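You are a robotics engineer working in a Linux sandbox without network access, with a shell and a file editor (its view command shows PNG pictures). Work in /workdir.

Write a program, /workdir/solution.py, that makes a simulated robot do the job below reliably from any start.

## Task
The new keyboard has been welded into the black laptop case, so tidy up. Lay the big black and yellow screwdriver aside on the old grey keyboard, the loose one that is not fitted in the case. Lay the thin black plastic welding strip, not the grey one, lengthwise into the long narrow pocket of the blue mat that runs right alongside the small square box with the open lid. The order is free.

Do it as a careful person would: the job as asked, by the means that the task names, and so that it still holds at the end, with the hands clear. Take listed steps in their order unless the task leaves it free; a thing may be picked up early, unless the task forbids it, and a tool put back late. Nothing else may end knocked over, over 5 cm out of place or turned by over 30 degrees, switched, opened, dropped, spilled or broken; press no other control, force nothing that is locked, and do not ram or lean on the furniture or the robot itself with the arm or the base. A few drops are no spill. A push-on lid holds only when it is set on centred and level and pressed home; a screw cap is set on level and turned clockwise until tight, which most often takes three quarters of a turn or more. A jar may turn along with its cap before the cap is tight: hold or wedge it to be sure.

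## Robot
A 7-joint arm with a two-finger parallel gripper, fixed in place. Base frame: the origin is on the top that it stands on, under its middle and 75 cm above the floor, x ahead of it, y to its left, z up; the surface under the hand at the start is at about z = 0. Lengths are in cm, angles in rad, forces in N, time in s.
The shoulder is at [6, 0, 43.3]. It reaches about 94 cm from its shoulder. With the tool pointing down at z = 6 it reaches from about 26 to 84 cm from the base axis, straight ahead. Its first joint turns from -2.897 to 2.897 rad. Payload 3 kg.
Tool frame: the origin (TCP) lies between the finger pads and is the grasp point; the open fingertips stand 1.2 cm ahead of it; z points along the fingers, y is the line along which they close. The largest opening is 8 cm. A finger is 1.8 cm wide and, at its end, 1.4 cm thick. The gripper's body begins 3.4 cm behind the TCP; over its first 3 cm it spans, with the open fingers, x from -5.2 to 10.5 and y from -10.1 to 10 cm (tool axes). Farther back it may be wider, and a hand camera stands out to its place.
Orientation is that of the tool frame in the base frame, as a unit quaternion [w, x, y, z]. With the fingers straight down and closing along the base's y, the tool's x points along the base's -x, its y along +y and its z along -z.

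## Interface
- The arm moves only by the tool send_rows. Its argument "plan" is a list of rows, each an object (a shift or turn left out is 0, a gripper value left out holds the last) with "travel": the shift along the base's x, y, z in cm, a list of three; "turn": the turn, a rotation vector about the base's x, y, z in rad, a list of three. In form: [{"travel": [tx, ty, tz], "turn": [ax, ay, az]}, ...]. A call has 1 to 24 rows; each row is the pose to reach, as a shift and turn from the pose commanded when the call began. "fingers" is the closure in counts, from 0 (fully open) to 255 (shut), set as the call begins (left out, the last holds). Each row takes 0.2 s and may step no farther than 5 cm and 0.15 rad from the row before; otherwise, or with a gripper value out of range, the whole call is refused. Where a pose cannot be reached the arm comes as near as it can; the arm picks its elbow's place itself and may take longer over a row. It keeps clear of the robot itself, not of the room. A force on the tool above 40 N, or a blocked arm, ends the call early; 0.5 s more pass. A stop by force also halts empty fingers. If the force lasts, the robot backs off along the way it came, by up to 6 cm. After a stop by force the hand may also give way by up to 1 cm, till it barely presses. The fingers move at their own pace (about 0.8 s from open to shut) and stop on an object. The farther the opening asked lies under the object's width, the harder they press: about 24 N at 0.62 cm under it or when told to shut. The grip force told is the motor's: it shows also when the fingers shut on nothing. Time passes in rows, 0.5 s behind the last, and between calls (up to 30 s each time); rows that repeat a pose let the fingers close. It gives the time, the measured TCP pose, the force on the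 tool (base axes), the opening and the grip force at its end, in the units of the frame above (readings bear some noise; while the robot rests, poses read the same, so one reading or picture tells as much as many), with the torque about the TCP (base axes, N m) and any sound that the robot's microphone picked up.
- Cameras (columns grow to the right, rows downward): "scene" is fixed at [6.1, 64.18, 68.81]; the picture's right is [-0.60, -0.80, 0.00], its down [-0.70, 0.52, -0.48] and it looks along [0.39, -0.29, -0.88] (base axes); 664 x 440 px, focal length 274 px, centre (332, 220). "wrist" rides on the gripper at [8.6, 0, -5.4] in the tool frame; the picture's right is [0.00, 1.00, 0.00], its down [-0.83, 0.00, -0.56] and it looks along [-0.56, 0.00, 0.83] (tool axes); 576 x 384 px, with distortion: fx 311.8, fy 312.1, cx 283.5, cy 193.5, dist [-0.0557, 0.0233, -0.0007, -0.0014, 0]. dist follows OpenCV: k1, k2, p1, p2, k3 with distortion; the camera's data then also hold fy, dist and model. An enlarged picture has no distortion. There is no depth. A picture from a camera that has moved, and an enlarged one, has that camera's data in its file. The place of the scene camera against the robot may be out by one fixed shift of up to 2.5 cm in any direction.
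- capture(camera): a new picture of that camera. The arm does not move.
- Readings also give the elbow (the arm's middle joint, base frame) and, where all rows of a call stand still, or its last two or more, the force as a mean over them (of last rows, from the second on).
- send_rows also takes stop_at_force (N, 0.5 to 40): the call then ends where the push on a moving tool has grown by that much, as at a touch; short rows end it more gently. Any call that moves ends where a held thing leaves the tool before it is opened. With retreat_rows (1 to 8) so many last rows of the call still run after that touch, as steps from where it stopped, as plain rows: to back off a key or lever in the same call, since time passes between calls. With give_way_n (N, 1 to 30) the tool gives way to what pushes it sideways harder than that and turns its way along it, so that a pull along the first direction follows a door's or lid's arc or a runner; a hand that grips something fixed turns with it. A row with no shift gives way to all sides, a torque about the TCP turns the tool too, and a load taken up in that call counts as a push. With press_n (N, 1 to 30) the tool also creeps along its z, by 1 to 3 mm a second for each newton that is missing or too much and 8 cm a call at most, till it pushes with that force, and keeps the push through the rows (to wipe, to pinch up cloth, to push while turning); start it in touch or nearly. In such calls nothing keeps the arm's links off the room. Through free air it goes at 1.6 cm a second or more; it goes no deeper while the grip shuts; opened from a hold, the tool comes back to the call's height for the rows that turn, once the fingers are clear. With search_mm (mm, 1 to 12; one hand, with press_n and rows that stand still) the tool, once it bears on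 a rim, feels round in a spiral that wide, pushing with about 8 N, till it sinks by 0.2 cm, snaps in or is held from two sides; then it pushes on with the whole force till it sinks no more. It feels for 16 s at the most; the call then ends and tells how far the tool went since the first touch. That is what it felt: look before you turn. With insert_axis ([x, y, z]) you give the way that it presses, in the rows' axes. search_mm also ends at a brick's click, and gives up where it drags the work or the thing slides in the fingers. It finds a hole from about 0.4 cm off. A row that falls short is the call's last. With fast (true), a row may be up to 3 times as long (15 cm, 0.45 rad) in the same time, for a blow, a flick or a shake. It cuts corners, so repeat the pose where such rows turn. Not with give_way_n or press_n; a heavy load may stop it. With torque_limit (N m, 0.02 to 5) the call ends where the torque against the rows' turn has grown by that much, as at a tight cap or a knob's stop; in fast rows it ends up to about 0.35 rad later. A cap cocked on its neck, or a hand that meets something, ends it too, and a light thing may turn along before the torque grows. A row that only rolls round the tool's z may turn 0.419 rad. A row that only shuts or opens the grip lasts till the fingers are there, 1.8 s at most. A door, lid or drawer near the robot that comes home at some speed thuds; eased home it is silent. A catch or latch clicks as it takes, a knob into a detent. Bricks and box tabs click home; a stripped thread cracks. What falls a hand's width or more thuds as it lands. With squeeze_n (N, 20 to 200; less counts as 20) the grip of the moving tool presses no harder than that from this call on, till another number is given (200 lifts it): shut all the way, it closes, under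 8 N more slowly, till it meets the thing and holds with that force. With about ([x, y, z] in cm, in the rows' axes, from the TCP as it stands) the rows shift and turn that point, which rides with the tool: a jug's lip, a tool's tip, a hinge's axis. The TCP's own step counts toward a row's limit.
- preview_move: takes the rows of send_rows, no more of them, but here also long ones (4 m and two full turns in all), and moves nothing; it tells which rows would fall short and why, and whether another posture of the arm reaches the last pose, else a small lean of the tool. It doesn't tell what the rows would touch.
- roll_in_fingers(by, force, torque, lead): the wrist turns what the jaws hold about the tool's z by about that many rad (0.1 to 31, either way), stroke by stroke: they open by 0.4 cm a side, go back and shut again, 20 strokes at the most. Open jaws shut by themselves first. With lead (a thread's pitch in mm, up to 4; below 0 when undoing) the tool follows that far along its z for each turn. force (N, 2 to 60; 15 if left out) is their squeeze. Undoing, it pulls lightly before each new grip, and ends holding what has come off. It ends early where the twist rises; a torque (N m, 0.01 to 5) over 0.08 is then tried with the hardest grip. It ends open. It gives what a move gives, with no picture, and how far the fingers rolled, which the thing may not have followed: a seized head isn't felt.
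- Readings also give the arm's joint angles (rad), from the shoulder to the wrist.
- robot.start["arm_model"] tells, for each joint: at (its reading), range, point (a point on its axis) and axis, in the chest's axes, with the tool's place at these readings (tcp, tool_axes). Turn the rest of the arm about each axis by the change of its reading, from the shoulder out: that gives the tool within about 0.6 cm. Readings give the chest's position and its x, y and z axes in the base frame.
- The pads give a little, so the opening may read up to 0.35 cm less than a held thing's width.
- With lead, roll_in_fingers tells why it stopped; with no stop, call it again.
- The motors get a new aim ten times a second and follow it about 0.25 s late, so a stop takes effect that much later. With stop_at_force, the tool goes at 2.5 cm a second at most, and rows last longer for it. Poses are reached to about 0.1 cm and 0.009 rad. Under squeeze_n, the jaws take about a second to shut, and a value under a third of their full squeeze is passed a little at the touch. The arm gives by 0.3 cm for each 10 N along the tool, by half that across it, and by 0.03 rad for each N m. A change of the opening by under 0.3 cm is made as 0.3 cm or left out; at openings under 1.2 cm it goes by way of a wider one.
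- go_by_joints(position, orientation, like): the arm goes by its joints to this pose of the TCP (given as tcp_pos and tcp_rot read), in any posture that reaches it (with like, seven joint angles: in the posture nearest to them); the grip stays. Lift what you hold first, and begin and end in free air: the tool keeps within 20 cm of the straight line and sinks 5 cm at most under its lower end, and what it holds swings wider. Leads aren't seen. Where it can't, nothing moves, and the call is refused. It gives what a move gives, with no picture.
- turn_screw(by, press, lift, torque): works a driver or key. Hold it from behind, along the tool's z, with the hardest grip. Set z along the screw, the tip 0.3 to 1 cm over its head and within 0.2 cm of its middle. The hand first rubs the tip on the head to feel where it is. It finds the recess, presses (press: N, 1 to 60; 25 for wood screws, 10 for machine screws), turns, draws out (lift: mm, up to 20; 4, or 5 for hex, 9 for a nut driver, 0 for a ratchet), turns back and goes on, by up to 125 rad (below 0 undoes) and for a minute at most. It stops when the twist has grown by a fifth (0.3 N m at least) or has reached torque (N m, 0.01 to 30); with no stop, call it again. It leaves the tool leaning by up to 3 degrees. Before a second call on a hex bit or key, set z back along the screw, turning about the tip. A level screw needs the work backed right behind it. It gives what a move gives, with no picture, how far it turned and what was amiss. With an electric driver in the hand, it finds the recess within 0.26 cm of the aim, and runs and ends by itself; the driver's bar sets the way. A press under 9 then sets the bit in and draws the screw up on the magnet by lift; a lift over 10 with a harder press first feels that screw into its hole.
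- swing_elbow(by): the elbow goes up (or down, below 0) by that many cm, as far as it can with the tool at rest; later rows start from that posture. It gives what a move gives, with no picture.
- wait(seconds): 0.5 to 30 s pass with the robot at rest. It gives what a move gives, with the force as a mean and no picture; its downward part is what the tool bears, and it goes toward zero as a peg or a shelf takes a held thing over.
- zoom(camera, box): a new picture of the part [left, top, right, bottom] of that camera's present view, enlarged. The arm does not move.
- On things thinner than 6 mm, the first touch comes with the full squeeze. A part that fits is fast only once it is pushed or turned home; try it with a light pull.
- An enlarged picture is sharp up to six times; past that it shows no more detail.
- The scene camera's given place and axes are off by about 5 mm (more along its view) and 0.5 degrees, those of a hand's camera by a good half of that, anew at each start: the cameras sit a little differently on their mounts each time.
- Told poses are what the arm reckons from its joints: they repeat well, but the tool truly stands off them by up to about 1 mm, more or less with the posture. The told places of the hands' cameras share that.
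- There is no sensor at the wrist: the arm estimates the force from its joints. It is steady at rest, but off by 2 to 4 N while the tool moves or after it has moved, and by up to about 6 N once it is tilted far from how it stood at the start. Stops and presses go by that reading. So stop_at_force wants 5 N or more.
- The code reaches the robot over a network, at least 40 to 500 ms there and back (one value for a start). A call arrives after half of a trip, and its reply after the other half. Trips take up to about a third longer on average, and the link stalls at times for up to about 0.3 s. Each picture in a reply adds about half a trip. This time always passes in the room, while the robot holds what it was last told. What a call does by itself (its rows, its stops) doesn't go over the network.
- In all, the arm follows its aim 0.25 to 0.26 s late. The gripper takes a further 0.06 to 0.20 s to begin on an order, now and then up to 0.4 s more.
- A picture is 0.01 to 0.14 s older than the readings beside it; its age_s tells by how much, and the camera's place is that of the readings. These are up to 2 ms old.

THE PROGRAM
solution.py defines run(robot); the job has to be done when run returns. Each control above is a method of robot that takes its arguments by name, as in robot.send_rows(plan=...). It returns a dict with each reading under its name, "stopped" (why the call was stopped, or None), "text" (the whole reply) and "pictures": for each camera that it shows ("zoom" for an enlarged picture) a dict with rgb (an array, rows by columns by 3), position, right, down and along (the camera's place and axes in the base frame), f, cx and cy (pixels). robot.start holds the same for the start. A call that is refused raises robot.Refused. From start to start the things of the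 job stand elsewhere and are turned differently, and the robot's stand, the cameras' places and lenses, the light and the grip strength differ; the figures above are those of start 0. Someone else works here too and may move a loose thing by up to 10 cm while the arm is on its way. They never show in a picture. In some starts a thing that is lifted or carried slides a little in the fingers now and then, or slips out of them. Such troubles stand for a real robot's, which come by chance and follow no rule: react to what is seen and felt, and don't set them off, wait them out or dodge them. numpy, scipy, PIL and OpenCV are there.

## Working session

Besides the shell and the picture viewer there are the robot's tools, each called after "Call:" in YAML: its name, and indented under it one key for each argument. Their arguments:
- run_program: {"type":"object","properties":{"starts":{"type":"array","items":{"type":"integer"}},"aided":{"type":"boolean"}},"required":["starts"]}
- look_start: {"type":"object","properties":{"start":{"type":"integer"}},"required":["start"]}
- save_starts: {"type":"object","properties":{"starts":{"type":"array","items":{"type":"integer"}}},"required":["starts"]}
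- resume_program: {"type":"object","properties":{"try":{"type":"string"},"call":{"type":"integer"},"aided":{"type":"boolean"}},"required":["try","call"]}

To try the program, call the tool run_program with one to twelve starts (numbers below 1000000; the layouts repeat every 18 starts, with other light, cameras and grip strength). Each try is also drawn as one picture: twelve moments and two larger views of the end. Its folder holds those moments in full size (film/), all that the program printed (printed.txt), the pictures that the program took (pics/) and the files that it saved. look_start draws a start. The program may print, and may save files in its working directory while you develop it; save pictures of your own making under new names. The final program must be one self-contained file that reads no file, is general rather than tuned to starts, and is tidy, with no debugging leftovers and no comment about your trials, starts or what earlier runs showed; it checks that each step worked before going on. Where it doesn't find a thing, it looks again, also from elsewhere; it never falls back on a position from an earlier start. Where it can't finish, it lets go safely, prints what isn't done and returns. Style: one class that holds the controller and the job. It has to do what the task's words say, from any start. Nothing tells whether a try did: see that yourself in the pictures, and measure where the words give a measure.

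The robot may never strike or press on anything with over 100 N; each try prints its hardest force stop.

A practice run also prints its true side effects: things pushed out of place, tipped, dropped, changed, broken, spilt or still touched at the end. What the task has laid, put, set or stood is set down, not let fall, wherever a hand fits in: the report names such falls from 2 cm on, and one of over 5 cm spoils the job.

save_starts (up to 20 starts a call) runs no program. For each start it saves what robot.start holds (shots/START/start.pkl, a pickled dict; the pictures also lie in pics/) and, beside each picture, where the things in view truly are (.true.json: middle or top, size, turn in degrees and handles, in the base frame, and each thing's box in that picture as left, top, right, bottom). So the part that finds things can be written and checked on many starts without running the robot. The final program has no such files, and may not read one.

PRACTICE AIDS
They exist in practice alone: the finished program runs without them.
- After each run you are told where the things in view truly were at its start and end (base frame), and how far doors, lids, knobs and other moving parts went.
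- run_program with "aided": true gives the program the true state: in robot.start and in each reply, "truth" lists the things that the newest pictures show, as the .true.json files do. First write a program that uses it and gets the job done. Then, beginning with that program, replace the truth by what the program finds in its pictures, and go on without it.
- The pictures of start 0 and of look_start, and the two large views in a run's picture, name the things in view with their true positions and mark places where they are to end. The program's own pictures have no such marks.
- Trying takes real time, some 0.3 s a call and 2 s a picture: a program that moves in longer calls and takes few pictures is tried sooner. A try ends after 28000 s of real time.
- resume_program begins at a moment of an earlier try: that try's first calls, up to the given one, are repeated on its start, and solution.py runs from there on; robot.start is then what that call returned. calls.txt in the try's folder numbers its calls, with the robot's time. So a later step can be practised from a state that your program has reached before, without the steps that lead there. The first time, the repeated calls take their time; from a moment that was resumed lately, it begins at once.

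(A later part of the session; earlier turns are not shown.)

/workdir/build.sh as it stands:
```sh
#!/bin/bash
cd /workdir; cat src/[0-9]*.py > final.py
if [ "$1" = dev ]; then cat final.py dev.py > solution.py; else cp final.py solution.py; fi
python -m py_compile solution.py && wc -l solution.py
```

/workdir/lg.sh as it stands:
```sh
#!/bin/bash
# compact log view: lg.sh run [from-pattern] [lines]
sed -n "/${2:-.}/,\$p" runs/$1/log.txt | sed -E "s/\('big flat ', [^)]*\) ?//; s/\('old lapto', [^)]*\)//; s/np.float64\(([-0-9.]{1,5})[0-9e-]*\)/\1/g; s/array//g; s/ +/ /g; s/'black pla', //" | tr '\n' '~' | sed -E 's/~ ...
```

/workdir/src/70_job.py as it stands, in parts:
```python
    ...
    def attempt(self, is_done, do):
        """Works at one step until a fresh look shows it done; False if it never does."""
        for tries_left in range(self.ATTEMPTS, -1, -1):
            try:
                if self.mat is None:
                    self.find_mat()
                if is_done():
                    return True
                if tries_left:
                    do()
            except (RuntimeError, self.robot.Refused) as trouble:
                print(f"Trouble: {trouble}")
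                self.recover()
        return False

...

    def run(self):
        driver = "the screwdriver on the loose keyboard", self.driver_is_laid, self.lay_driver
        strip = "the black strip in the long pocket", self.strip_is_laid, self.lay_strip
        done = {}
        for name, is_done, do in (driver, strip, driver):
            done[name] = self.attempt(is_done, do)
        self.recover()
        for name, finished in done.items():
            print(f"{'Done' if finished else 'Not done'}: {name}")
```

```bash
cd /workdir; sed -E "s/\('black pla', [^)]*\) ?//; s/\('old lapto', [^)]*\)//; s/ +/ /g" runs/017_start103/log.txt | sed -n '10,48p' | cut -c1-130; echo; ./lg.sh 017_start116 "\[9[0-9]\]" 26; grep -iE "thud|sound" runs/017_start103/calls.txt | head
```

```text
[7] look 5 wrist [28.19 46.95 26.61] 8.0 ('big flat ', [53.7, 9.0, 2.0], -115.0, 17) 
[7] spot_keyboard [25.3 44.2 3.02]
[7] spot_driver None
[7] driver_is_laid False
[13] look 6 wrist [56.83 11.15 20.62] 8.0 ('big flat ', [53.7, 9.0, 2.0], -115.0, 17) 
[13] spot_driver [53.81 9.34 1.12]
[20] set_fingers 5.5
[23] look 7 wrist [55.77 13.37 7.49] 5.5 ('big flat ', [53.7, 9.0, 2.0], -115.0, 17) 
[23] track_driver [54.01 9.74 1.12]
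[26] look 8 wrist [55.79 13.41 4. ] 5.5 ('big flat ', [53.7, 9.0, 2.0], -115.0, 17) 
[26] track_driver [54.01 9.94 1.12]
[29] look 9 wrist [55.84 13.4 2.29] 5.5 ('big flat ', [53.7, 9.0, 2.0], -115.0, 17) 
[29] track_driver [54.21 9.94 1.22]
[32] set_fingers 3.04
Trouble: stopped in row 4: the held thing left the tool; the commanded pose is now the measured one
[38] set_fingers 4.8
[38] release (array([55.73, 13.39, 6.04]), (array([ 11.04, -18.92, -0.46]), np.float64(4.790970926455971)))
[42] look 10 wrist [27.36 47.7 26.79] 8.0 ('big flat ', [53.6, 9.3, 2.0], -118.0, 17) 
[42] spot_keyboard [25.3 44.2 3.02]
[42] spot_driver None
[42] driver_is_laid False
[48] look 11 wrist [58.3 12. 20.71] 8.0 ('big flat ', [53.6, 9.3, 2.0], -118.0, 17) 
[48] spot_driver [53.63 9.55 1.06]
[56] set_fingers 5.5
[59] look 12 wrist [55.86 13.5 7.45] 5.5 ('big flat ', [53.6, 9.3, 2.0], -118.0, 17) 
[59] track_driver [53.83 9.95 1.1 ]
[62] look 13 wrist [55.77 13.44 4.04] 5.5 ('big flat ', [53.6, 9.3, 2.0], -118.0, 17) 
[62] track_driver [54.03 10.15 1.1 ]
[65] look 14 wrist [55.82 13.52 2.23] 5.5 ('big flat ', [53.6, 9.3, 2.0], -118.0, 17) 
[65] track_driver [53.83 10.35 1.13]
[68] set_fingers 3.0
Trouble: stopped in row 4: the held thing left the tool; the commanded pose is now the measured one
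[74] set_fingers 4.84
[74] release (array([55.81, 13.56, 6.07]), (array([ 11.21, -19. , -0.51]), np.float64(4.8209709264559715)))
[78] look 15 wrist [27.25 47.73 26.79] 8.0 ('big flat ', [53.7, 9.6, 2.0], -119.0, 14) 
[78] spot_keyboard [25.3 44.2 3.02]
[78] spot_driver None
[78] driver_is_laid False
[84] look 16 wrist [58.32 12.24 20.73] 8.0 ('big flat ', [53.7, 9.6, 2.0], -119.0, 14) 

[94] look 17 wrist [40.76 1.33 13.63] 7.98 ([37.8, 3.2, 0.7], 74.0, 0) 
 share 0.89[94] fit_strip [ 5.87 -1.1 -0.28 0.68 -0. ]
[94] strip_is_laid False
[94] plan_strip_grip (0.400, 0.6, 0.199)
[94] plan_strip_grip (0.400, 0.6, 0.199)
[102] set_fingers 2.21
[105] on_mat [ 6.25 -1.21 -0.28 1.5 ] miss [-0.02 0.03 -0. 0.03] [-1.0, -0.5, -0.1]
[105] look 18 wrist [37.96 3.56 2.71] 2.21 ([37.8, 3.2, 0.7], 74.0, 0) 
 share 0.92[105] fit_strip [ 5.85 -1.08 -0.28 0.71 -0.01]
[105] plan_strip_grip (0.500, 0.6, 0.199)
[109] on_mat [ 6.33 -1.22 -0.28 1.15] miss [ 0.06 -0.08 0. 0.08] [-1.9, -0.3, -0.8]
[109] look 19 wrist [37.91 3.67 2.47] 2.21 ([37.8, 3.2, 0.7], 74.0, 0) 
 share 0.94[109] fit_strip [ 5.84 -1.09 -0.28 0.71 -0.01]
[109] plan_strip_grip (0.500, 0.6, 0.199)
[112] touch [37.8 3.57 2.03] [-0.7, 0.3, 0.0]
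[112] on_mat [ 6.32 -1.23 -0.28 0.61] miss [-0.05 0.04 0. 0.17] [-0.7, 0.3, 0.0]
[113] touch [37.79 3.56 2.04] [-1.5, -0.2, -0.8]
[113] on_mat [ 6.32 -1.23 -0.28 0.61] miss [-0.06 0.05 -0. 0.18] [-1.5, -0.2, -0.8]
Trouble: the fingers met something beside the strip
[119] look 20 wrist [41.27 2.19 13.67] 7.97 ([37.8, 3.2, 0.7], 74.0, 0) 
 share 0.92[119] fit_strip [ 5.86 -1.1 -0.28 0.69 -0. ]
[119] strip_is_laid False
[119] plan_strip_grip (0.400, 0.6, 0.199)
[119] plan_strip_grip (0.400, 0.6, 0.199)
[127] set_fingers 2.22
[132] on_mat [ 6.24 -1.21 -0.28 1.5 ] miss [ 0.03 0.01 -0. 0.01] [-1.7, 0.6, -0.8]
```

View /workdir/runs/017_start103/film.png

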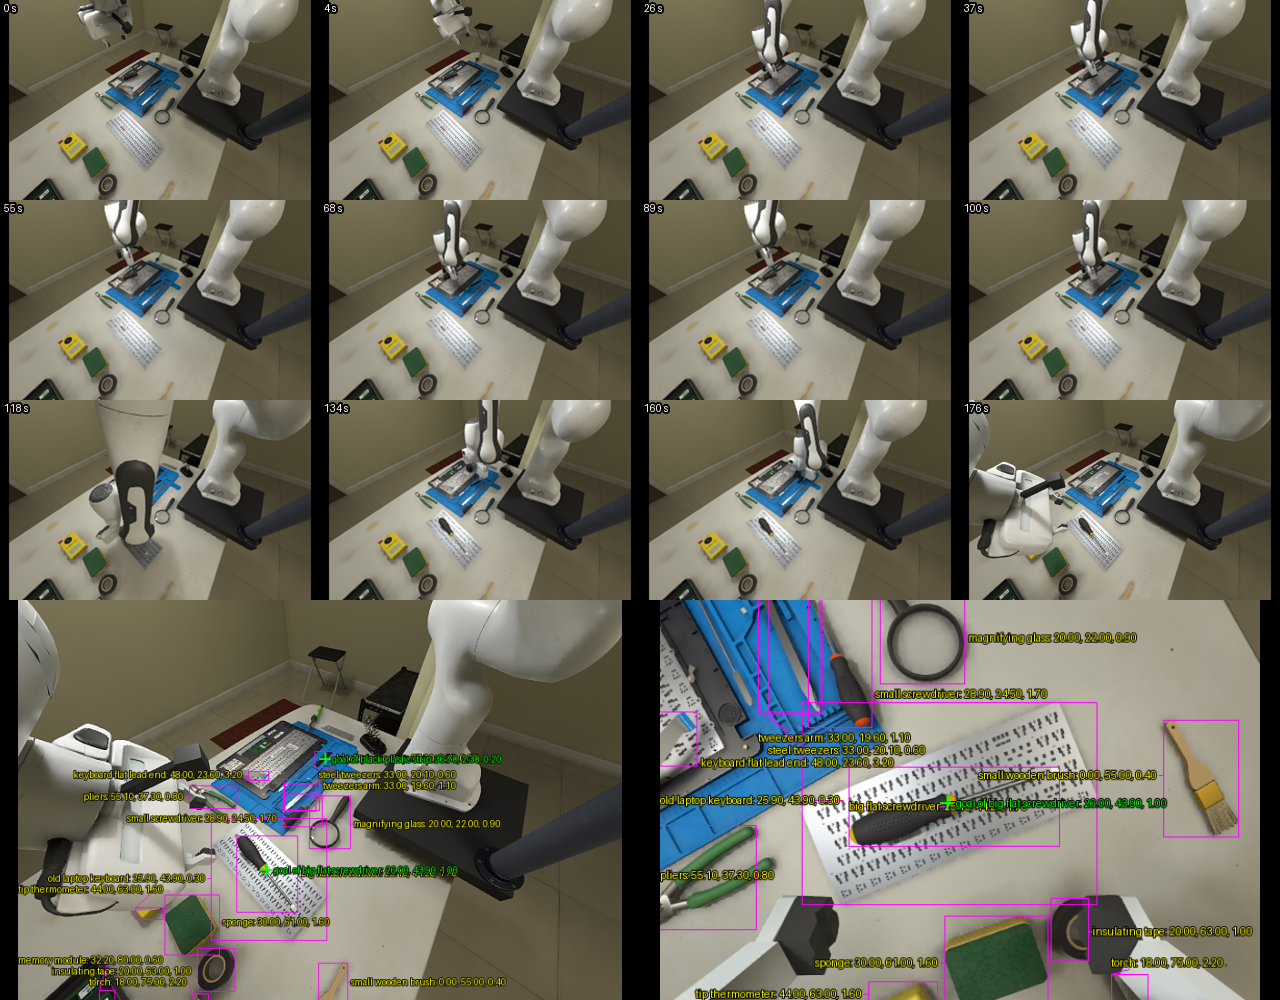

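```bash
cd /workdir; sed -n 18,32p runs/017_start103/calls.txt | cut -c1-260; for d in runs/011_* runs/015_* runs/017_*; do [ -f $d/log.txt ] && echo $d $(grep -E "set_fingers (2\.[6-9]|3\.[0-7])|left the tool" $d/log.txt | sed -E 's/.*set_fingers //; s/Trouble: stopped in (row [0-9]+).*/SLIP(\1)/' | tr '\n' ' ') $(grep -m1 -E "look 9 " $d/log.txt | cut -c18-42); done
```

```text
18 28.9 s capture
19 31.1 s send_rows
20 32.5 s wait
21 34.0 s send_rows
22 35.2 s wait
23 36.8 s send_rows
24 38.1 s wait
25 39.3 s send_rows
26 42.5 s send_rows
27 42.7 s capture
28 48.4 s send_rows
29 48.7 s capture
30 52.8 s send_rows
31 54.8 s send_rows
32 56.1 s wait
runs/011_start1 2.97 [55.54 8.33 2.19] 5.49
runs/011_start10 3.06 [55.9 13.42 2.32] 5.51
runs/011_start4 2.96 [55.63 13.21 2.26] 5.5
runs/011_start5 3.01 [55.72 13.25 2.26] 5.5
runs/011_start6 2.98 [55.53 13.33 2.2 ] 5.5
runs/011_start7 2.94 SLIP(row 8) [55.87 8.19 2.25] 5.51
runs/015_start18 2.98 SLIP(row 4) [55.8 13.23 2.27] 5.5
runs/015_start19 3.0 [55.86 8.28 2.25] 5.5
runs/015_start20 2.94 [55.76 13.09 2.25] 5.51
runs/015_start21 2.97 [55.8 8.21 2.16] 5.5
runs/015_start22 2.94 [55.82 13.1 2.29] 5.49
runs/015_start23 2.99 [55.83 13.32 2.24] 5.51
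runs/015_start24 3.0 [55.71 13.4 2.25] 5.5
runs/015_start25 3.0 [55.8 8.26 2.33] 5.5
runs/017_start103 3.04 SLIP(row 4) 3.0 SLIP(row 4) 3.04 [55.84 13.4 2.29] 5.5
runs/017_start104 2.97 SLIP(row 3) [55.77 13.27 2.28] 5.49
runs/017_start105 3.0 [55.82 13.17 2.24] 5.5
runs/017_start106 3.03 [55.85 13.33 2.26] 5.49
runs/017_start107 2.98 [55.76 13.18 2.28] 5.5
runs/017_start109 2.96 [55.75 8.2 2.2 ] 5.5
runs/017_start110 3.01 [55.9 13.16 2.23] 5.5
runs/017_start116 2.98 SLIP(row 4) 3.07 [55.72 8.37 2.3 ] 5.5
runs/017_start117 3.0 [55.8 13.34 2.22] 5.5
runs/017_start118 3.01 [56.06 13.2 2.35] 5.5
runs/017_start119 2.98 [55.82 13.22 2.28] 5.5
runs/017_start120 2.96 SLIP(row 4) 3.02 [55.79 13.22 2.28] 5.51
```

```bash
cd /workdir; for i in 104 105 118 110; do echo == $i; grep -E "look" runs/017_start$i/log.txt | grep black | sed -E "s/\('big flat ', [^)]*\)//; s/\('old.*//; s/ +/ /g" | awk -F"black pla" '{if ($2!=p) print; p=$2}' | cut -c1-120; done; ./lg.sh 017_start110 "Trouble" 26
```

```text
== 104
[0] look 1 scene [47.7 5.97 32.26] 8.01 ('black pla', [37.8, 8.2, 0.7], 74.0, 0) 
[85] look 15 wrist [41.3 7.37 13.72] 7.98 ('black pla', [37.7, 8.2, 0.7], 73.0, 0) 
[107] look 18 wrist [36.89 3.57 2.55] 1.65 ('black pla', [36.9, 2.4, 1.4], 90.0, 2) 
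[118] look 19 wrist [40.84 4.52 13.73] 8.01 ('black pla', [37.0, 2.3, 0.3], 90.0, 0) 
== 105
[0] look 1 scene [55.48 -7.39 22.74] 8.0 ('black pla', [37.8, 8.2, 0.7], 74.0, 0) 
[64] look 13 wrist [37.99 8.52 2.69] 2.2 ('black pla', [37.6, 11.0, 0.7], 74.0, 0) 
[92] look 17 wrist [36.86 3.68 2.51] 1.66 ('black pla', [36.9, 2.4, 1.5], 91.0, 2) 
[104] look 18 wrist [40.71 4.33 13.7 ] 8.0 ('black pla', [37.0, 2.3, 0.3], 89.0, 0) 
== 118
[0] look 1 scene [50.74 12.02 28.22] 8.0 ('black pla', [37.8, 8.1, 0.7], 74.0, 0) 
[71] look 13 wrist [38.21 8.83 2.61] 2.19 ('black pla', [37.7, 11.1, 0.7], 75.0, 0) 
[109] look 17 wrist [36.85 3.67 2.46] 1.66 ('black pla', [36.8, 2.3, 1.3], 90.0, 3) 
[111] look 18 wrist [36.97 3.67 2.55] 1.66 ('black pla', [36.9, 2.3, 1.4], 90.0, 3) 
[125] look 19 wrist [40.81 4.37 13.78] 8.0 ('black pla', [37.0, 2.4, 0.3], 90.0, 0) 
== 110
[0] look 1 scene [ 46.71 -13.02 29.79] 8.0 ('black pla', [37.8, 8.2, 0.7], 74.0, 0) 
[74] look 13 wrist [37.97 8.58 2.61] 2.18 ('black pla', [37.4, 10.2, 0.7], 73.0, 0) 
[106] look 17 wrist [37.05 4.53 2.49] 1.63 ('black pla', [37.1, 2.3, 1.5], 90.0, 8) 
[121] look 18 wrist [41.02 4.43 13.82] 7.97 ('black pla', [37.0, 2.3, 0.3], 90.0, 0) 
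Trouble: the strip is no longer where it was
[80] look 14 wrist [41.51 7.37 13.68] 8.0 ([37.4, 10.2, 0.7], 73.0, 0) 
 share 0.92[80] fit_strip [ 7.92 -0.67 -0.3 0.68 -0. ]
[80] strip_is_laid False
[80] plan_strip_grip (2.100, 0.6, 0.199)
[80] plan_strip_grip (2.100, 0.6, 0.199)
[88] set_fingers 2.21
[94] on_mat [ 9.93 -1.29 -0.3 1.5 ] miss [-0.02 0.06 -0. -0. ] [0.4, 0.3, -0.2]
[94] look 15 wrist [38.04 12.18 2.64] 2.21 ([37.4, 10.2, 0.7], 73.0, 0) 
 share 0.92[94] fit_strip [ 7.91 -0.67 -0.3 0.72 0. ]
[94] plan_strip_grip (2.100, 0.6, 0.199)
[96] on_mat [ 9.92 -1.29 -0.3 1.15] miss [-0. 0.03 0.01 0.02] [0.0, -0.8, -0.9]
[96] look 16 wrist [38.09 12.33 2.33] 2.21 ([37.4, 10.2, 0.7], 73.0, 0) 
 share 0.89[96] fit_strip [ 7.9 -0.67 -0.3 0.72 0. ]
[96] plan_strip_grip (2.100, 0.6, 0.199)
[98] on_mat [ 9.91 -1.29 -0.3 0.61] miss [ 0. -0.01 -0. -0.02] [0.2, -0.6, -0.9]
[101] set_fingers 1.63
[101] pick_strip [-2.1 0. 0. 0.11 0. ]
[106] on_mat [ 2.1 -0.25 0. 1.25] miss [0.01 0.02 0.01 0.03] [1.4, -1.1, 0.9]
[106] look 17 wrist [37.05 4.53 2.49] 1.63 ([37.1, 2.3, 1.5], 90.0, 8) 
 share 0.74[106] fit_strip [-0.02 -0.37 0. 1.48 0. ]
[110] on_mat [ 2.12 -0.14 0. 0.86] miss [-0.03 -0.03 -0. -0. ] [0.5, -0.9, 0.7]
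[114] set_fingers 2.43
[114] release (([36.92, 4.57, 2.02]), (([ 2.13, -0.13, 0. ]), 0.846))
[121] look 18 wrist [41.02 4.43 13.82] 7.97 ([37.0, 2.3, 0.3], 90.0, 0) 
 share 1.00[121] fit_strip [-0.01 -0.25 -0. 0.27 0. ]
```

```bash
cd /workdir; python - <<'E'
def sub(f,a,b):
    s=open(f).read(); assert s.count(a)==1,(f,a,s.count(a)); open(f,'w').write(s.replace(a,b))
sub('src/70_job.py','''            except (RuntimeError, self.robot.Refused) as trouble:
                print(f"Trouble: {trouble}")''','''            except (RuntimeError, ValueError, self.robot.Refused) as trouble:
                print(f"Trouble: {trouble}")''')
sub('src/70_job.py','''    def run(self):
        driver =''','''    def run(self):
        """Does both steps, and looks at the first once more at the end."""
        driver =''')
E
./build.sh; grep -nE "open\(|pickle|truth|dbg|TODO|start [0-9]|print" solution.py; md5sum solution.py
```

```text
999 solution.py
975:                print(f"Trouble: {trouble}")
984:                print(f"Trouble in letting go: {trouble}")
995:            print(f"{'Done' if finished else 'Not done'}: {name}")
de1c100d8d5c9d0f7f8d8d1a048a8bf3  solution.py
```

Call:
run_program:
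  starts: [26,27,28,29,30,31,32,33,34,35,36,37]

```text
start 26: the program ran to its end; ended at 90 s after 57 calls; force stops 0; side effects: none; picture: runs/018_start26/film.png
truly, at the start (base frame, cm): big flat screwdriver middle [53.7, 4.0, 2.0], turned -115.0 degrees; old laptop keyboard middle [28.5, 36.5, 0.3], turned 176.0 degrees; black plastic strip middle [37.8, 3.1, 0.7], turned 74.0 degrees; long mat pocket top [36.7, -2.7, 0.2], turned 90.0 degrees; green soldering iron middle [53.9, -20.0, 1.4], turned 108.0 degrees; steel bracket middle [41.5, -19.2, 0.1], turned 90.0 degrees; first parts box lid middle [32.0, -11.1, 0.9], turned to -0.0 degrees (shut 0.0, open 186.0); second parts box lid middle [32.0, -6.6, 0.9], turned to -0.0 degrees (shut 0.0, open 186.0); soldering iron stand middle [27.0, -21.1, 4.7], turned 63.0 degrees; new laptop keyboard middle [49.8, 5.7, 0.6], turned 90.0 degrees; silicone repair mat middle [44.3, 6.7, 0.4], turned 90.0 degrees; grey plastic strip middle [31.8, 4.1, 0.6], turned 83.0 degrees; laptop top case middle [52.9, 6.0, 0.6], turned 90.0 degrees; third parts box lid middle [25.0, -2.5, 0.5], turned to 185.6 degrees (shut 0.0, open 186.0); steel pry tool middle [39.6, 9.4, 0.4], turned 88.0 degrees; tweezers arm middle [33.0, 14.6, 1.1], turned to -0.0 degrees (shut 0.0, open 3.0)
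truly, at the end (base frame, cm): big flat screwdriver middle [28.1, 36.3, 1.7], turned 174.0 degrees; old laptop keyboard middle [28.5, 36.5, 0.3], turned 176.0 degrees; black plastic strip middle [37.0, -2.1, 0.3], turned 89.0 degrees; long mat pocket top [36.7, -2.7, 0.2], turned 90.0 degrees; sponge middle [30.0, 56.0, 1.6]; small screwdriver middle [28.9, 19.5, 1.7], turned -96.0 degrees; insulating tape middle [20.0, 58.0, 1.0], turned 90.0 degrees; tip thermometer middle [44.0, 58.0, 1.6], turned 90.0 degrees; magnifying glass middle [20.0, 17.0, 0.9], turned 95.0 degrees; pliers middle [55.1, 32.2, 0.8], turned 2.0 degrees; tweezers arm middle [33.0, 14.6, 1.1], turned to -0.0 degrees (shut 0.0, open 3.0); keyboard flat lead end middle [48.0, 18.5, 3.3], turned to -0.1 degrees (shut -25.0, open 150.0); thermometer switch middle [48.8, 60.3, 3.1], turned to -12.0 degrees (shut -12.0, open 12.0); steel tweezers middle [33.0, 15.1, 0.6], turned 86.0 degrees; keyboard flat lead middle [53.3, 20.3, 2.7], turned to -0.4 degrees (shut -25.0, open 150.0); steel pry tool middle [39.6, 9.4, 0.4], turned 88.0 degrees
truly, parts that move: first parts box lid turns from 0 (shut) to 186 (open) degrees: -0 at the start, -0 to -0 on the way, -0 at the end; second parts box lid turns from 0 (shut) to 186 (open) degrees: -0 at the start, -0 to -0 on the way, -0 at the end; third parts box lid turns from 0 (shut) to 186 (open) degrees: 185.6 at the start, 185.6 to 185.8 on the way, 185.8 at the end; tweezers arm turns from 0 (shut) to 3 (open) degrees: -0 at the start, -0 to -0 on the way, -0 at the end; keyboard flat lead end turns from -25 (shut) to 150 (open) degrees: -0 at the start, -0.1 to -0 on the way, -0.1 at the end; keyboard flat lead turns from -25 (shut) to 150 (open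) degrees: -0.1 at the start, -0.4 to -0.1 on the way, -0.4 at the end; thermometer switch turns from -12 (shut) to 12 (open) degrees: -12 at the start, -12 to -12 on the way, -12 at the end
Trouble: stopped in row 6: the held thing left the tool; the commanded pose is now the measured one
Done: the screwdriver on the loose keyboard
Done: the black strip in the long pocket

start 27: the program ran to its end; ended at 116 s after 65 calls; force stops 0; side effects: none; picture: runs/018_start27/film.png
truly, at the start (base frame, cm): big flat screwdriver middle [53.7, 9.0, 2.0], turned -115.0 degrees; old laptop keyboard middle [23.2, 46.0, 0.3], turned 178.0 degrees; black plastic strip middle [37.8, 8.1, 0.7], turned 74.0 degrees; long mat pocket top [36.7, 2.3, 0.2], turned 90.0 degrees; new laptop keyboard middle [49.8, 10.7, 0.6], turned 90.0 degrees; laptop top case middle [52.9, 11.0, 0.6], turned 90.0 degrees; silicone repair mat middle [44.3, 11.7, 0.4], turned 90.0 degrees; steel pry tool middle [39.6, 14.4, 0.4], turned 88.0 degrees; green soldering iron middle [53.9, -15.0, 1.4], turned 108.0 degrees; second parts box lid middle [32.0, -1.6, 0.9], turned to -0.0 degrees (shut 0.0, open 186.0); keyboard flat lead end middle [48.0, 23.5, 3.3], turned to -0.0 degrees (shut -25.0, open 150.0); grey plastic strip middle [31.8, 9.1, 0.6], turned 83.0 degrees; first parts box lid middle [32.0, -6.1, 0.9], turned to -0.0 degrees (shut 0.0, open 186.0); steel bracket middle [41.5, -14.2, 0.1], turned 90.0 degrees; keyboard flat lead middle [53.3, 25.3, 2.8], turned to -0.1 degrees (shut -25.0, open 150.0); tweezers arm middle [33.0, 19.6, 1.1], turned to -0.0 degrees (shut 0.0, open 3.0)
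truly, at the end (base frame, cm): big flat screwdriver middle [22.7, 45.7, 1.7], turned 176.0 degrees; old laptop keyboard middle [23.3, 46.1, 0.3], turned 178.0 degrees; sponge middle [30.0, 61.0, 1.6]; insulating tape middle [20.0, 63.0, 1.0], turned 90.0 degrees; tip thermometer middle [44.0, 63.0, 1.6], turned 90.0 degrees; small screwdriver middle [28.9, 24.5, 1.7], turned -96.0 degrees; magnifying glass middle [20.0, 22.0, 0.9], turned 95.0 degrees; small wooden brush middle [0.0, 55.0, 0.4], turned 90.0 degrees; torch middle [18.0, 75.0, 2.2], turned 90.0 degrees; memory module middle [27.4, 80.0, 0.6], turned 93.0 degrees; tweezers arm middle [33.0, 19.6, 1.1], turned to -0.0 degrees (shut 0.0, open 3.0); memory module middle [32.2, 80.0, 0.6], turned 90.0 degrees; steel tweezers middle [33.0, 20.1, 0.6], turned 86.0 degrees; pliers middle [55.1, 37.2, 0.8], turned 2.0 degrees; memory module middle [37.0, 80.0, 0.6], turned 87.0 degrees; keyboard flat lead end middle [48.0, 23.5, 3.3], turned to -0.1 degrees (shut -25.0, open 150.0)
truly, parts that move: second parts box lid turns from 0 (shut) to 186 (open) degrees: -0 at the start, -0 to -0 on the way, -0 at the end; keyboard flat lead end turns from -25 (shut) to 150 (open) degrees: -0 at the start, -0.1 to -0 on the way, -0.1 at the end; first parts box lid turns from 0 (shut) to 186 (open) degrees: -0 at the start, -0 to -0 on the way, -0 at the end; keyboard flat lead turns from -25 (shut) to 150 (open) degrees: -0.1 at the start, -0.3 to -0.1 on the way, -0.3 at the end; tweezers arm turns from 0 (shut) to 3 (open) degrees: -0 at the start, -0 to -0 on the way, -0 at the end; third parts box lid turns from 0 (shut) to 186 (open) degrees: 185.6 at the start, 185.6 to 185.8 on the way, 185.8 at the end;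 thermometer switch turns from -12 (shut) to 12 (open) degrees: -12 at the start, -12 to -12 on the way, -12 at the end
Done: the screwdriver on the loose keyboard
Done: the black strip in the long pocket

start 28: the program ran to its end; ended at 96 s after 69 calls; force stops 0; side effects: none; picture: runs/018_start28/film.png
truly, at the start (base frame, cm): big flat screwdriver middle [53.7, 9.0, 2.0], turned -115.0 degrees; old laptop keyboard middle [55.6, 50.3, 0.3], turned -178.0 degrees; black plastic strip middle [37.8, 8.1, 0.7], turned 74.0 degrees; long mat pocket top [36.7, 2.3, 0.2], turned 90.0 degrees; small screwdriver middle [28.9, 24.5, 1.7], turned -96.0 degrees; magnifying glass middle [20.0, 22.0, 0.9], turned 95.0 degrees; sponge middle [30.0, 61.0, 1.6]; insulating tape middle [20.0, 63.0, 1.0], turned 90.0 degrees; tweezers arm middle [33.0, 19.6, 1.1], turned to -0.0 degrees (shut 0.0, open 3.0); steel tweezers middle [33.0, 20.1, 0.6], turned 86.0 degrees; keyboard flat lead end middle [48.0, 23.5, 3.3], turned to -0.0 degrees (shut -25.0, open 150.0); small wooden brush middle [0.0, 55.0, 0.4], turned 90.0 degrees; tip thermometer middle [44.0, 63.0, 1.6], turned 90.0 degrees; pliers middle [55.1, 37.2, 0.8], turned 2.0 degrees; thermometer switch middle [48.8, 65.3, 3.1], turned to -12.0 degrees (shut -12.0, open 12.0); keyboard flat lead middle [53.3, 25.3, 2.8], turned to -0.1 degrees (shut -25.0, open 150.0)
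truly, at the end (base frame, cm): big flat screwdriver middle [55.5, 49.8, 1.7], turned -178.0 degrees; old laptop keyboard middle [55.7, 50.3, 0.3], turned -178.0 degrees; black plastic strip middle [36.9, 2.2, 0.3], turned 90.0 degrees; long mat pocket top [36.7, 2.3, 0.2], turned 90.0 degrees; pliers middle [55.1, 37.2, 0.8], turned 2.0 degrees; keyboard flat lead middle [53.3, 25.3, 2.7], turned to -0.4 degrees (shut -25.0, open 150.0); keyboard flat lead end middle [48.0, 23.5, 3.3], turned to -0.1 degrees (shut -25.0, open 150.0); thermometer switch middle [48.8, 65.3, 3.1], turned to -12.0 degrees (shut -12.0, open 12.0); tip thermometer middle [44.0, 63.0, 1.6], turned 90.0 degrees; sponge middle [30.0, 61.0, 1.6]; small screwdriver middle [28.9, 24.5, 1.7], turned -96.0 degrees; tweezers arm middle [33.0, 19.6, 1.1], turned to -0.0 degrees (shut 0.0, open 3.0); steel pry tool middle [39.6, 14.4, 0.4], turned 88.0 degrees; laptop top case middle [53.0, 11.0, 0.6], turned 90.0 degrees; new laptop keyboard middle [49.8, 10.7, 0.6], turned 90.0 degrees; silicone repair mat middle [44.3, 11.7, 0.4], turned 90.0 degrees
truly, parts that move: tweezers arm turns from 0 (shut) to 3 (open) degrees: -0 at the start, -0 to -0 on the way, -0 at the end; keyboard flat lead end turns from -25 (shut) to 150 (open) degrees: -0 at the start, -0.1 to -0 on the way, -0.1 at the end; thermometer switch turns from -12 (shut) to 12 (open) degrees: -12 at the start, -12 to -12 on the way, -12 at the end; keyboard flat lead turns from -25 (shut) to 150 (open) degrees: -0.1 at the start, -0.4 to -0.1 on the way, -0.4 at the end; second parts box lid turns from 0 (shut) to 186 (open) degrees: -0 at the start, -0 to -0 on the way, -0 at the end; first parts box lid turns from 0 (shut)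 to 186 (open) degrees: -0 at the start, -0 to -0 on the way, -0 at the end; third parts box lid turns from 0 (shut) to 186 (open) degrees: 185.7 at the start, 185.7 to 185.8 on the way, 185.8 at the end
Done: the screwdriver on the loose keyboard
Done: the black strip in the long pocket

start 29: the program ran to its end; ended at 130 s after 64 calls; force stops 0; side effects: none; picture: runs/018_start29/film.png
truly, at the start (base frame, cm): big flat screwdriver middle [53.7, 9.0, 2.0], turned -115.0 degrees; old laptop keyboard middle [27.0, 46.3, 0.3], turned 179.0 degrees; black plastic strip middle [37.8, 8.2, 0.7], turned 74.0 degrees; long mat pocket top [36.7, 2.3, 0.2], turned 90.0 degrees; new laptop keyboard middle [49.8, 10.7, 0.6], turned 90.0 degrees; laptop top case middle [52.9, 11.0, 0.6], turned 90.0 degrees; silicone repair mat middle [44.3, 11.7, 0.4], turned 90.0 degrees; keyboard flat lead end middle [48.0, 23.6, 3.3], turned to -0.0 degrees (shut -25.0, open 150.0); steel pry tool middle [39.6, 14.4, 0.4], turned 88.0 degrees; keyboard flat lead middle [53.3, 25.4, 2.8], turned to -0.1 degrees (shut -25.0, open 150.0); grey plastic strip middle [31.8, 9.2, 0.6], turned 83.0 degrees; second parts box lid middle [32.0, -1.6, 0.9], turned to -0.0 degrees (shut 0.0, open 186.0); tweezers arm middle [33.0, 19.6, 1.1], turned to -0.0 degrees (shut 0.0, open 3.0); first parts box lid middle [32.0, -6.1, 0.9], turned to -0.0 degrees (shut 0.0, open 186.0); green soldering iron middle [53.9, -15.0, 1.4], turned 108.0 degrees; steel bracket middle [41.5, -14.2, 0.1], turned 90.0 degrees
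truly, at the end (base frame, cm): big flat screwdriver middle [26.6, 45.6, 1.7], turned 180.0 degrees; old laptop keyboard middle [27.0, 46.2, 0.3], turned 179.0 degrees; black plastic strip middle [36.9, 2.3, 0.3], turned 90.0 degrees; long mat pocket top [36.7, 2.3, 0.2], turned 90.0 degrees; sponge middle [30.0, 61.0, 1.6]; insulating tape middle [20.0, 63.0, 1.0], turned 90.0 degrees; tip thermometer middle [44.0, 63.0, 1.6], turned 90.0 degrees; small screwdriver middle [28.9, 24.5, 1.7], turned -96.0 degrees; magnifying glass middle [20.0, 22.0, 0.9], turned 95.0 degrees; torch middle [18.0, 75.0, 2.2], turned 90.0 degrees; pliers middle [55.1, 37.3, 0.8], turned 2.0 degrees; tweezers arm middle [33.0, 19.6, 1.1], turned to -0.0 degrees (shut 0.0, open 3.0); keyboard flat lead end middle [48.0, 23.6, 3.2], turned to -0.2 degrees (shut -25.0, open 150.0); small wooden brush middle [0.0, 55.0, 0.4], turned 90.0 degrees; steel tweezers middle [33.0, 20.1, 0.6], turned 86.0 degrees; memory module middle [27.4, 80.0, 0.6], turned 93.0 degrees
truly, parts that move: keyboard flat lead end turns from -25 (shut) to 150 (open) degrees: -0 at the start, -0.2 to -0 on the way, -0.2 at the end; keyboard flat lead turns from -25 (shut) to 150 (open) degrees: -0.1 at the start, -0.3 to -0.1 on the way, -0.3 at the end; second parts box lid turns from 0 (shut) to 186 (open) degrees: -0 at the start, -0 to -0 on the way, -0 at the end; tweezers arm turns from 0 (shut) to 3 (open) degrees: -0 at the start, -0 to -0 on the way, -0 at the end; first parts box lid turns from 0 (shut) to 186 (open) degrees: -0 at the start, -0 to -0 on the way, -0 at the end; third parts box lid turns from 0 (shut) to 186 (open) degrees: 185.6 at the start, 185.6 to 185.8 on the way, 185.8 at the end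; thermometer switch turns from -12 (shut) to 12 (open) degrees: -12 at the start, -12 to -12 on the way, -12 at the end
Done: the screwdriver on the loose keyboard
Done: the black strip in the long pocket

start 30: the program ran to its end; ended at 104 s after 65 calls; force stops 0; side effects: none; picture: runs/018_start30/film.png
truly, at the start (base frame, cm): big flat screwdriver middle [53.7, 9.0, 2.0], turned -115.0 degrees; old laptop keyboard middle [26.1, 49.1, 0.3], turned -2.0 degrees; black plastic strip middle [37.8, 8.2, 0.7], turned 74.0 degrees; long mat pocket top [36.7, 2.3, 0.2], turned 90.0 degrees; green soldering iron middle [53.9, -15.0, 1.4], turned 108.0 degrees; steel bracket middle [41.5, -14.2, 0.1], turned 90.0 degrees; new laptop keyboard middle [49.8, 10.7, 0.6], turned 90.0 degrees; first parts box lid middle [32.0, -6.1, 0.9], turned to -0.0 degrees (shut 0.0, open 186.0); second parts box lid middle [32.0, -1.6, 0.9], turned to -0.0 degrees (shut 0.0, open 186.0); laptop top case middle [52.9, 11.0, 0.6], turned 90.0 degrees; silicone repair mat middle [44.3, 11.7, 0.4], turned 90.0 degrees; steel pry tool middle [39.6, 14.4, 0.4], turned 88.0 degrees; grey plastic strip middle [31.8, 9.2, 0.6], turned 83.0 degrees; soldering iron stand middle [27.0, -16.1, 4.7], turned 63.0 degrees; third parts box lid middle [25.0, 2.5, 0.5], turned to 185.6 degrees (shut 0.0, open 186.0); keyboard flat lead end middle [48.0, 23.6, 3.3], turned to -0.0 degrees (shut -25.0, open 150.0)
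truly, at the end (base frame, cm): big flat screwdriver middle [25.2, 49.5, 1.7], turned 175.0 degrees; old laptop keyboard middle [26.1, 49.1, 0.3], turned -2.0 degrees; black plastic strip middle [36.9, 2.3, 0.3], turned 90.0 degrees; long mat pocket top [36.7, 2.3, 0.2], turned 90.0 degrees; sponge middle [30.0, 61.0, 1.6]; insulating tape middle [20.0, 63.0, 1.0], turned 90.0 degrees; tip thermometer middle [44.0, 63.0, 1.6], turned 90.0 degrees; torch middle [18.0, 75.0, 2.2], turned 90.0 degrees; small screwdriver middle [28.9, 24.5, 1.7], turned -96.0 degrees; small wooden brush middle [0.0, 55.0, 0.4], turned 90.0 degrees; magnifying glass middle [20.0, 22.0, 0.9], turned 95.0 degrees; pliers middle [55.1, 37.3, 0.8], turned 2.0 degrees; tweezers arm middle [32.9, 19.6, 1.1], turned to -0.0 degrees (shut 0.0, open 3.0); steel tweezers middle [33.0, 20.1, 0.6], turned 86.0 degrees; keyboard flat lead end middle [48.0, 23.6, 3.2], turned to -0.1 degrees (shut -25.0, open 150.0); black parts tray middle [32.0, 87.0, 1.1], turned 90.0 degrees
truly, parts that move: first parts box lid turns from 0 (shut) to 186 (open) degrees: -0 at the start, -0 to -0 on the way, -0 at the end; second parts box lid turns from 0 (shut) to 186 (open) degrees: -0 at the start, -0 to -0 on the way, -0 at the end; third parts box lid turns from 0 (shut) to 186 (open) degrees: 185.6 at the start, 185.6 to 185.8 on the way, 185.8 at the end; keyboard flat lead end turns from -25 (shut) to 150 (open) degrees: -0 at the start, -0.1 to -0 on the way, -0.1 at the end; tweezers arm turns from 0 (shut) to 3 (open) degrees: -0 at the start, -0 to -0 on the way, -0 at the end; keyboard flat lead turns from -25 (shut) to 150 (open) degrees: -0.1 at the start, -0.8 to -0.1 on the way, -0.8 at the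 end; thermometer switch turns from -12 (shut) to 12 (open) degrees: -12 at the start, -12 to -12 on the way, -12 at the end
Done: the screwdriver on the loose keyboard
Done: the black strip in the long pocket

start 31: the program ran to its end; ended at 103 s after 65 calls; force stops 0; side effects: none; picture: runs/018_start31/film.png
truly, at the start (base frame, cm): big flat screwdriver middle [53.7, 9.0, 2.0], turned -115.0 degrees; old laptop keyboard middle [25.9, 43.9, 0.3], turned -7.0 degrees; black plastic strip middle [37.8, 8.2, 0.7], turned 74.0 degrees; long mat pocket top [36.7, 2.3, 0.2], turned 90.0 degrees; small screwdriver middle [28.9, 24.5, 1.7], turned -96.0 degrees; magnifying glass middle [20.0, 22.0, 0.9], turned 95.0 degrees; tweezers arm middle [33.0, 19.6, 1.1], turned to -0.0 degrees (shut 0.0, open 3.0); steel tweezers middle [33.0, 20.1, 0.6], turned 86.0 degrees; sponge middle [30.0, 61.0, 1.6]; insulating tape middle [20.0, 63.0, 1.0], turned 90.0 degrees; small wooden brush middle [0.0, 55.0, 0.4], turned 90.0 degrees; keyboard flat lead end middle [48.0, 23.6, 3.3], turned to -0.0 degrees (shut -25.0, open 150.0); steel pry tool middle [39.6, 14.4, 0.4], turned 88.0 degrees; grey plastic strip middle [31.8, 9.2, 0.6], turned 83.0 degrees; keyboard flat lead middle [53.3, 25.4, 2.8], turned to -0.1 degrees (shut -25.0, open 150.0); pliers middle [55.1, 37.3, 0.8], turned 2.0 degrees
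truly, at the end (base frame, cm): big flat screwdriver middle [25.2, 43.8, 1.7], turned 171.0 degrees; old laptop keyboard middle [26.0, 43.9, 0.3], turned -7.0 degrees; black plastic strip middle [37.1, 2.4, 0.3], turned 90.0 degrees; long mat pocket top [36.7, 2.3, 0.2], turned 90.0 degrees; sponge middle [30.0, 61.0, 1.6]; insulating tape middle [20.0, 63.0, 1.0], turned 90.0 degrees; small screwdriver middle [28.9, 24.5, 1.7], turned -96.0 degrees; tip thermometer middle [44.0, 63.0, 1.6], turned 90.0 degrees; magnifying glass middle [20.0, 22.0, 0.9], turned 95.0 degrees; tweezers arm middle [33.0, 19.6, 1.1], turned to -0.0 degrees (shut 0.0, open 3.0); pliers middle [55.1, 37.3, 0.8], turned 2.0 degrees; steel tweezers middle [33.0, 20.1, 0.6], turned 86.0 degrees; small wooden brush middle [0.0, 55.0, 0.4], turned 90.0 degrees; torch middle [18.0, 75.0, 2.2], turned 90.0 degrees; keyboard flat lead end middle [48.0, 23.6, 3.2], turned to -0.1 degrees (shut -25.0, open 150.0); keyboard flat lead middle [53.3, 25.4, 2.7], turned to -0.6 degrees (shut -25.0, open 150.0)
truly, parts that move: tweezers arm turns from 0 (shut) to 3 (open) degrees: -0 at the start, -0 to -0 on the way, -0 at the end; keyboard flat lead end turns from -25 (shut) to 150 (open) degrees: -0 at the start, -0.1 to -0 on the way, -0.1 at the end; keyboard flat lead turns from -25 (shut) to 150 (open) degrees: -0.1 at the start, -0.6 to -0.1 on the way, -0.6 at the end; second parts box lid turns from 0 (shut) to 186 (open) degrees: -0 at the start, -0 to -0 on the way, -0 at the end; first parts box lid turns from 0 (shut) to 186 (open) degrees: -0 at the start, -0 to -0 on the way, -0 at the end; third parts box lid turns from 0 (shut) to 186 (open) degrees: 185.8 at the start, 185.8 to 185.8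 on the way, 185.8 at the end
Done: the screwdriver on the loose keyboard
Done: the black strip in the long pocket

start 32: the program ran to its end; ended at 102 s after 65 calls; force stops 0; side effects: none; picture: runs/018_start32/film.png
truly, at the start (base frame, cm): big flat screwdriver middle [53.7, 9.0, 2.0], turned -115.0 degrees; old laptop keyboard middle [27.4, 43.5, 0.3], turned -174.0 degrees; black plastic strip middle [37.8, 8.2, 0.7], turned 74.0 degrees; long mat pocket top [36.7, 2.3, 0.2], turned 90.0 degrees; keyboard flat lead end middle [48.0, 23.6, 3.3], turned to -0.0 degrees (shut -25.0, open 150.0); keyboard flat lead middle [53.3, 25.4, 2.8], turned to -0.1 degrees (shut -25.0, open 150.0); steel pry tool middle [39.6, 14.4, 0.4], turned 88.0 degrees; tweezers arm middle [33.0, 19.6, 1.1], turned to -0.0 degrees (shut 0.0, open 3.0); steel tweezers middle [33.0, 20.1, 0.6], turned 86.0 degrees; silicone repair mat middle [44.3, 11.7, 0.4], turned 90.0 degrees; small screwdriver middle [28.9, 24.5, 1.7], turned -96.0 degrees; new laptop keyboard middle [49.8, 10.7, 0.6], turned 90.0 degrees; laptop top case middle [52.9, 11.0, 0.6], turned 90.0 degrees; grey plastic strip middle [31.8, 9.2, 0.6], turned 83.0 degrees; pliers middle [55.1, 37.3, 0.8], turned 2.0 degrees; magnifying glass middle [20.0, 22.0, 0.9], turned 95.0 degrees
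truly, at the end (base frame, cm): big flat screwdriver middle [27.3, 43.3, 1.7], turned -179.0 degrees; old laptop keyboard middle [27.4, 43.5, 0.3], turned -174.0 degrees; black plastic strip middle [37.0, 2.3, 0.3], turned 90.0 degrees; long mat pocket top [36.7, 2.3, 0.2], turned 90.0 degrees; sponge middle [30.0, 61.0, 1.6]; insulating tape middle [20.0, 63.0, 1.0], turned 90.0 degrees; small screwdriver middle [28.9, 24.5, 1.7], turned -96.0 degrees; tip thermometer middle [44.0, 63.0, 1.6], turned 90.0 degrees; thermometer switch middle [48.8, 65.3, 3.1], turned to -12.0 degrees (shut -12.0, open 12.0); magnifying glass middle [20.0, 22.0, 0.9], turned 95.0 degrees; pliers middle [55.1, 37.3, 0.8], turned 2.0 degrees; tweezers arm middle [33.0, 19.6, 1.1], turned to -0.0 degrees (shut 0.0, open 3.0); keyboard flat lead end middle [48.0, 23.6, 3.3], turned to -0.0 degrees (shut -25.0, open 150.0); steel tweezers middle [33.0, 20.1, 0.6], turned 86.0 degrees; keyboard flat lead middle [53.3, 25.4, 2.7], turned to -0.3 degrees (shut -25.0, open 150.0); small wooden brush middle [0.0, 55.0, 0.4], turned 90.0 degrees
truly, parts that move: keyboard flat lead end turns from -25 (shut) to 150 (open) degrees: -0 at the start, -0 to -0 on the way, -0 at the end; keyboard flat lead turns from -25 (shut) to 150 (open) degrees: -0.1 at the start, -0.3 to -0.1 on the way, -0.3 at the end; tweezers arm turns from 0 (shut) to 3 (open) degrees: -0 at the start, -0 to -0 on the way, -0 at the end; second parts box lid turns from 0 (shut) to 186 (open) degrees: -0 at the start, -0 to -0 on the way, -0 at the end; first parts box lid turns from 0 (shut) to 186 (open) degrees: -0 at the start, -0 to -0 on the way, -0 at the end; third parts box lid turns from 0 (shut) to 186 (open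) degrees: 185.6 at the start, 185.6 to 185.8 on the way, 185.8 at the end; thermometer switch turns from -12 (shut) to 12 (open) degrees: -12 at the start, -12 to -12 on the way, -12 at the end
Done: the screwdriver on the loose keyboard
Done: the black strip in the long pocket

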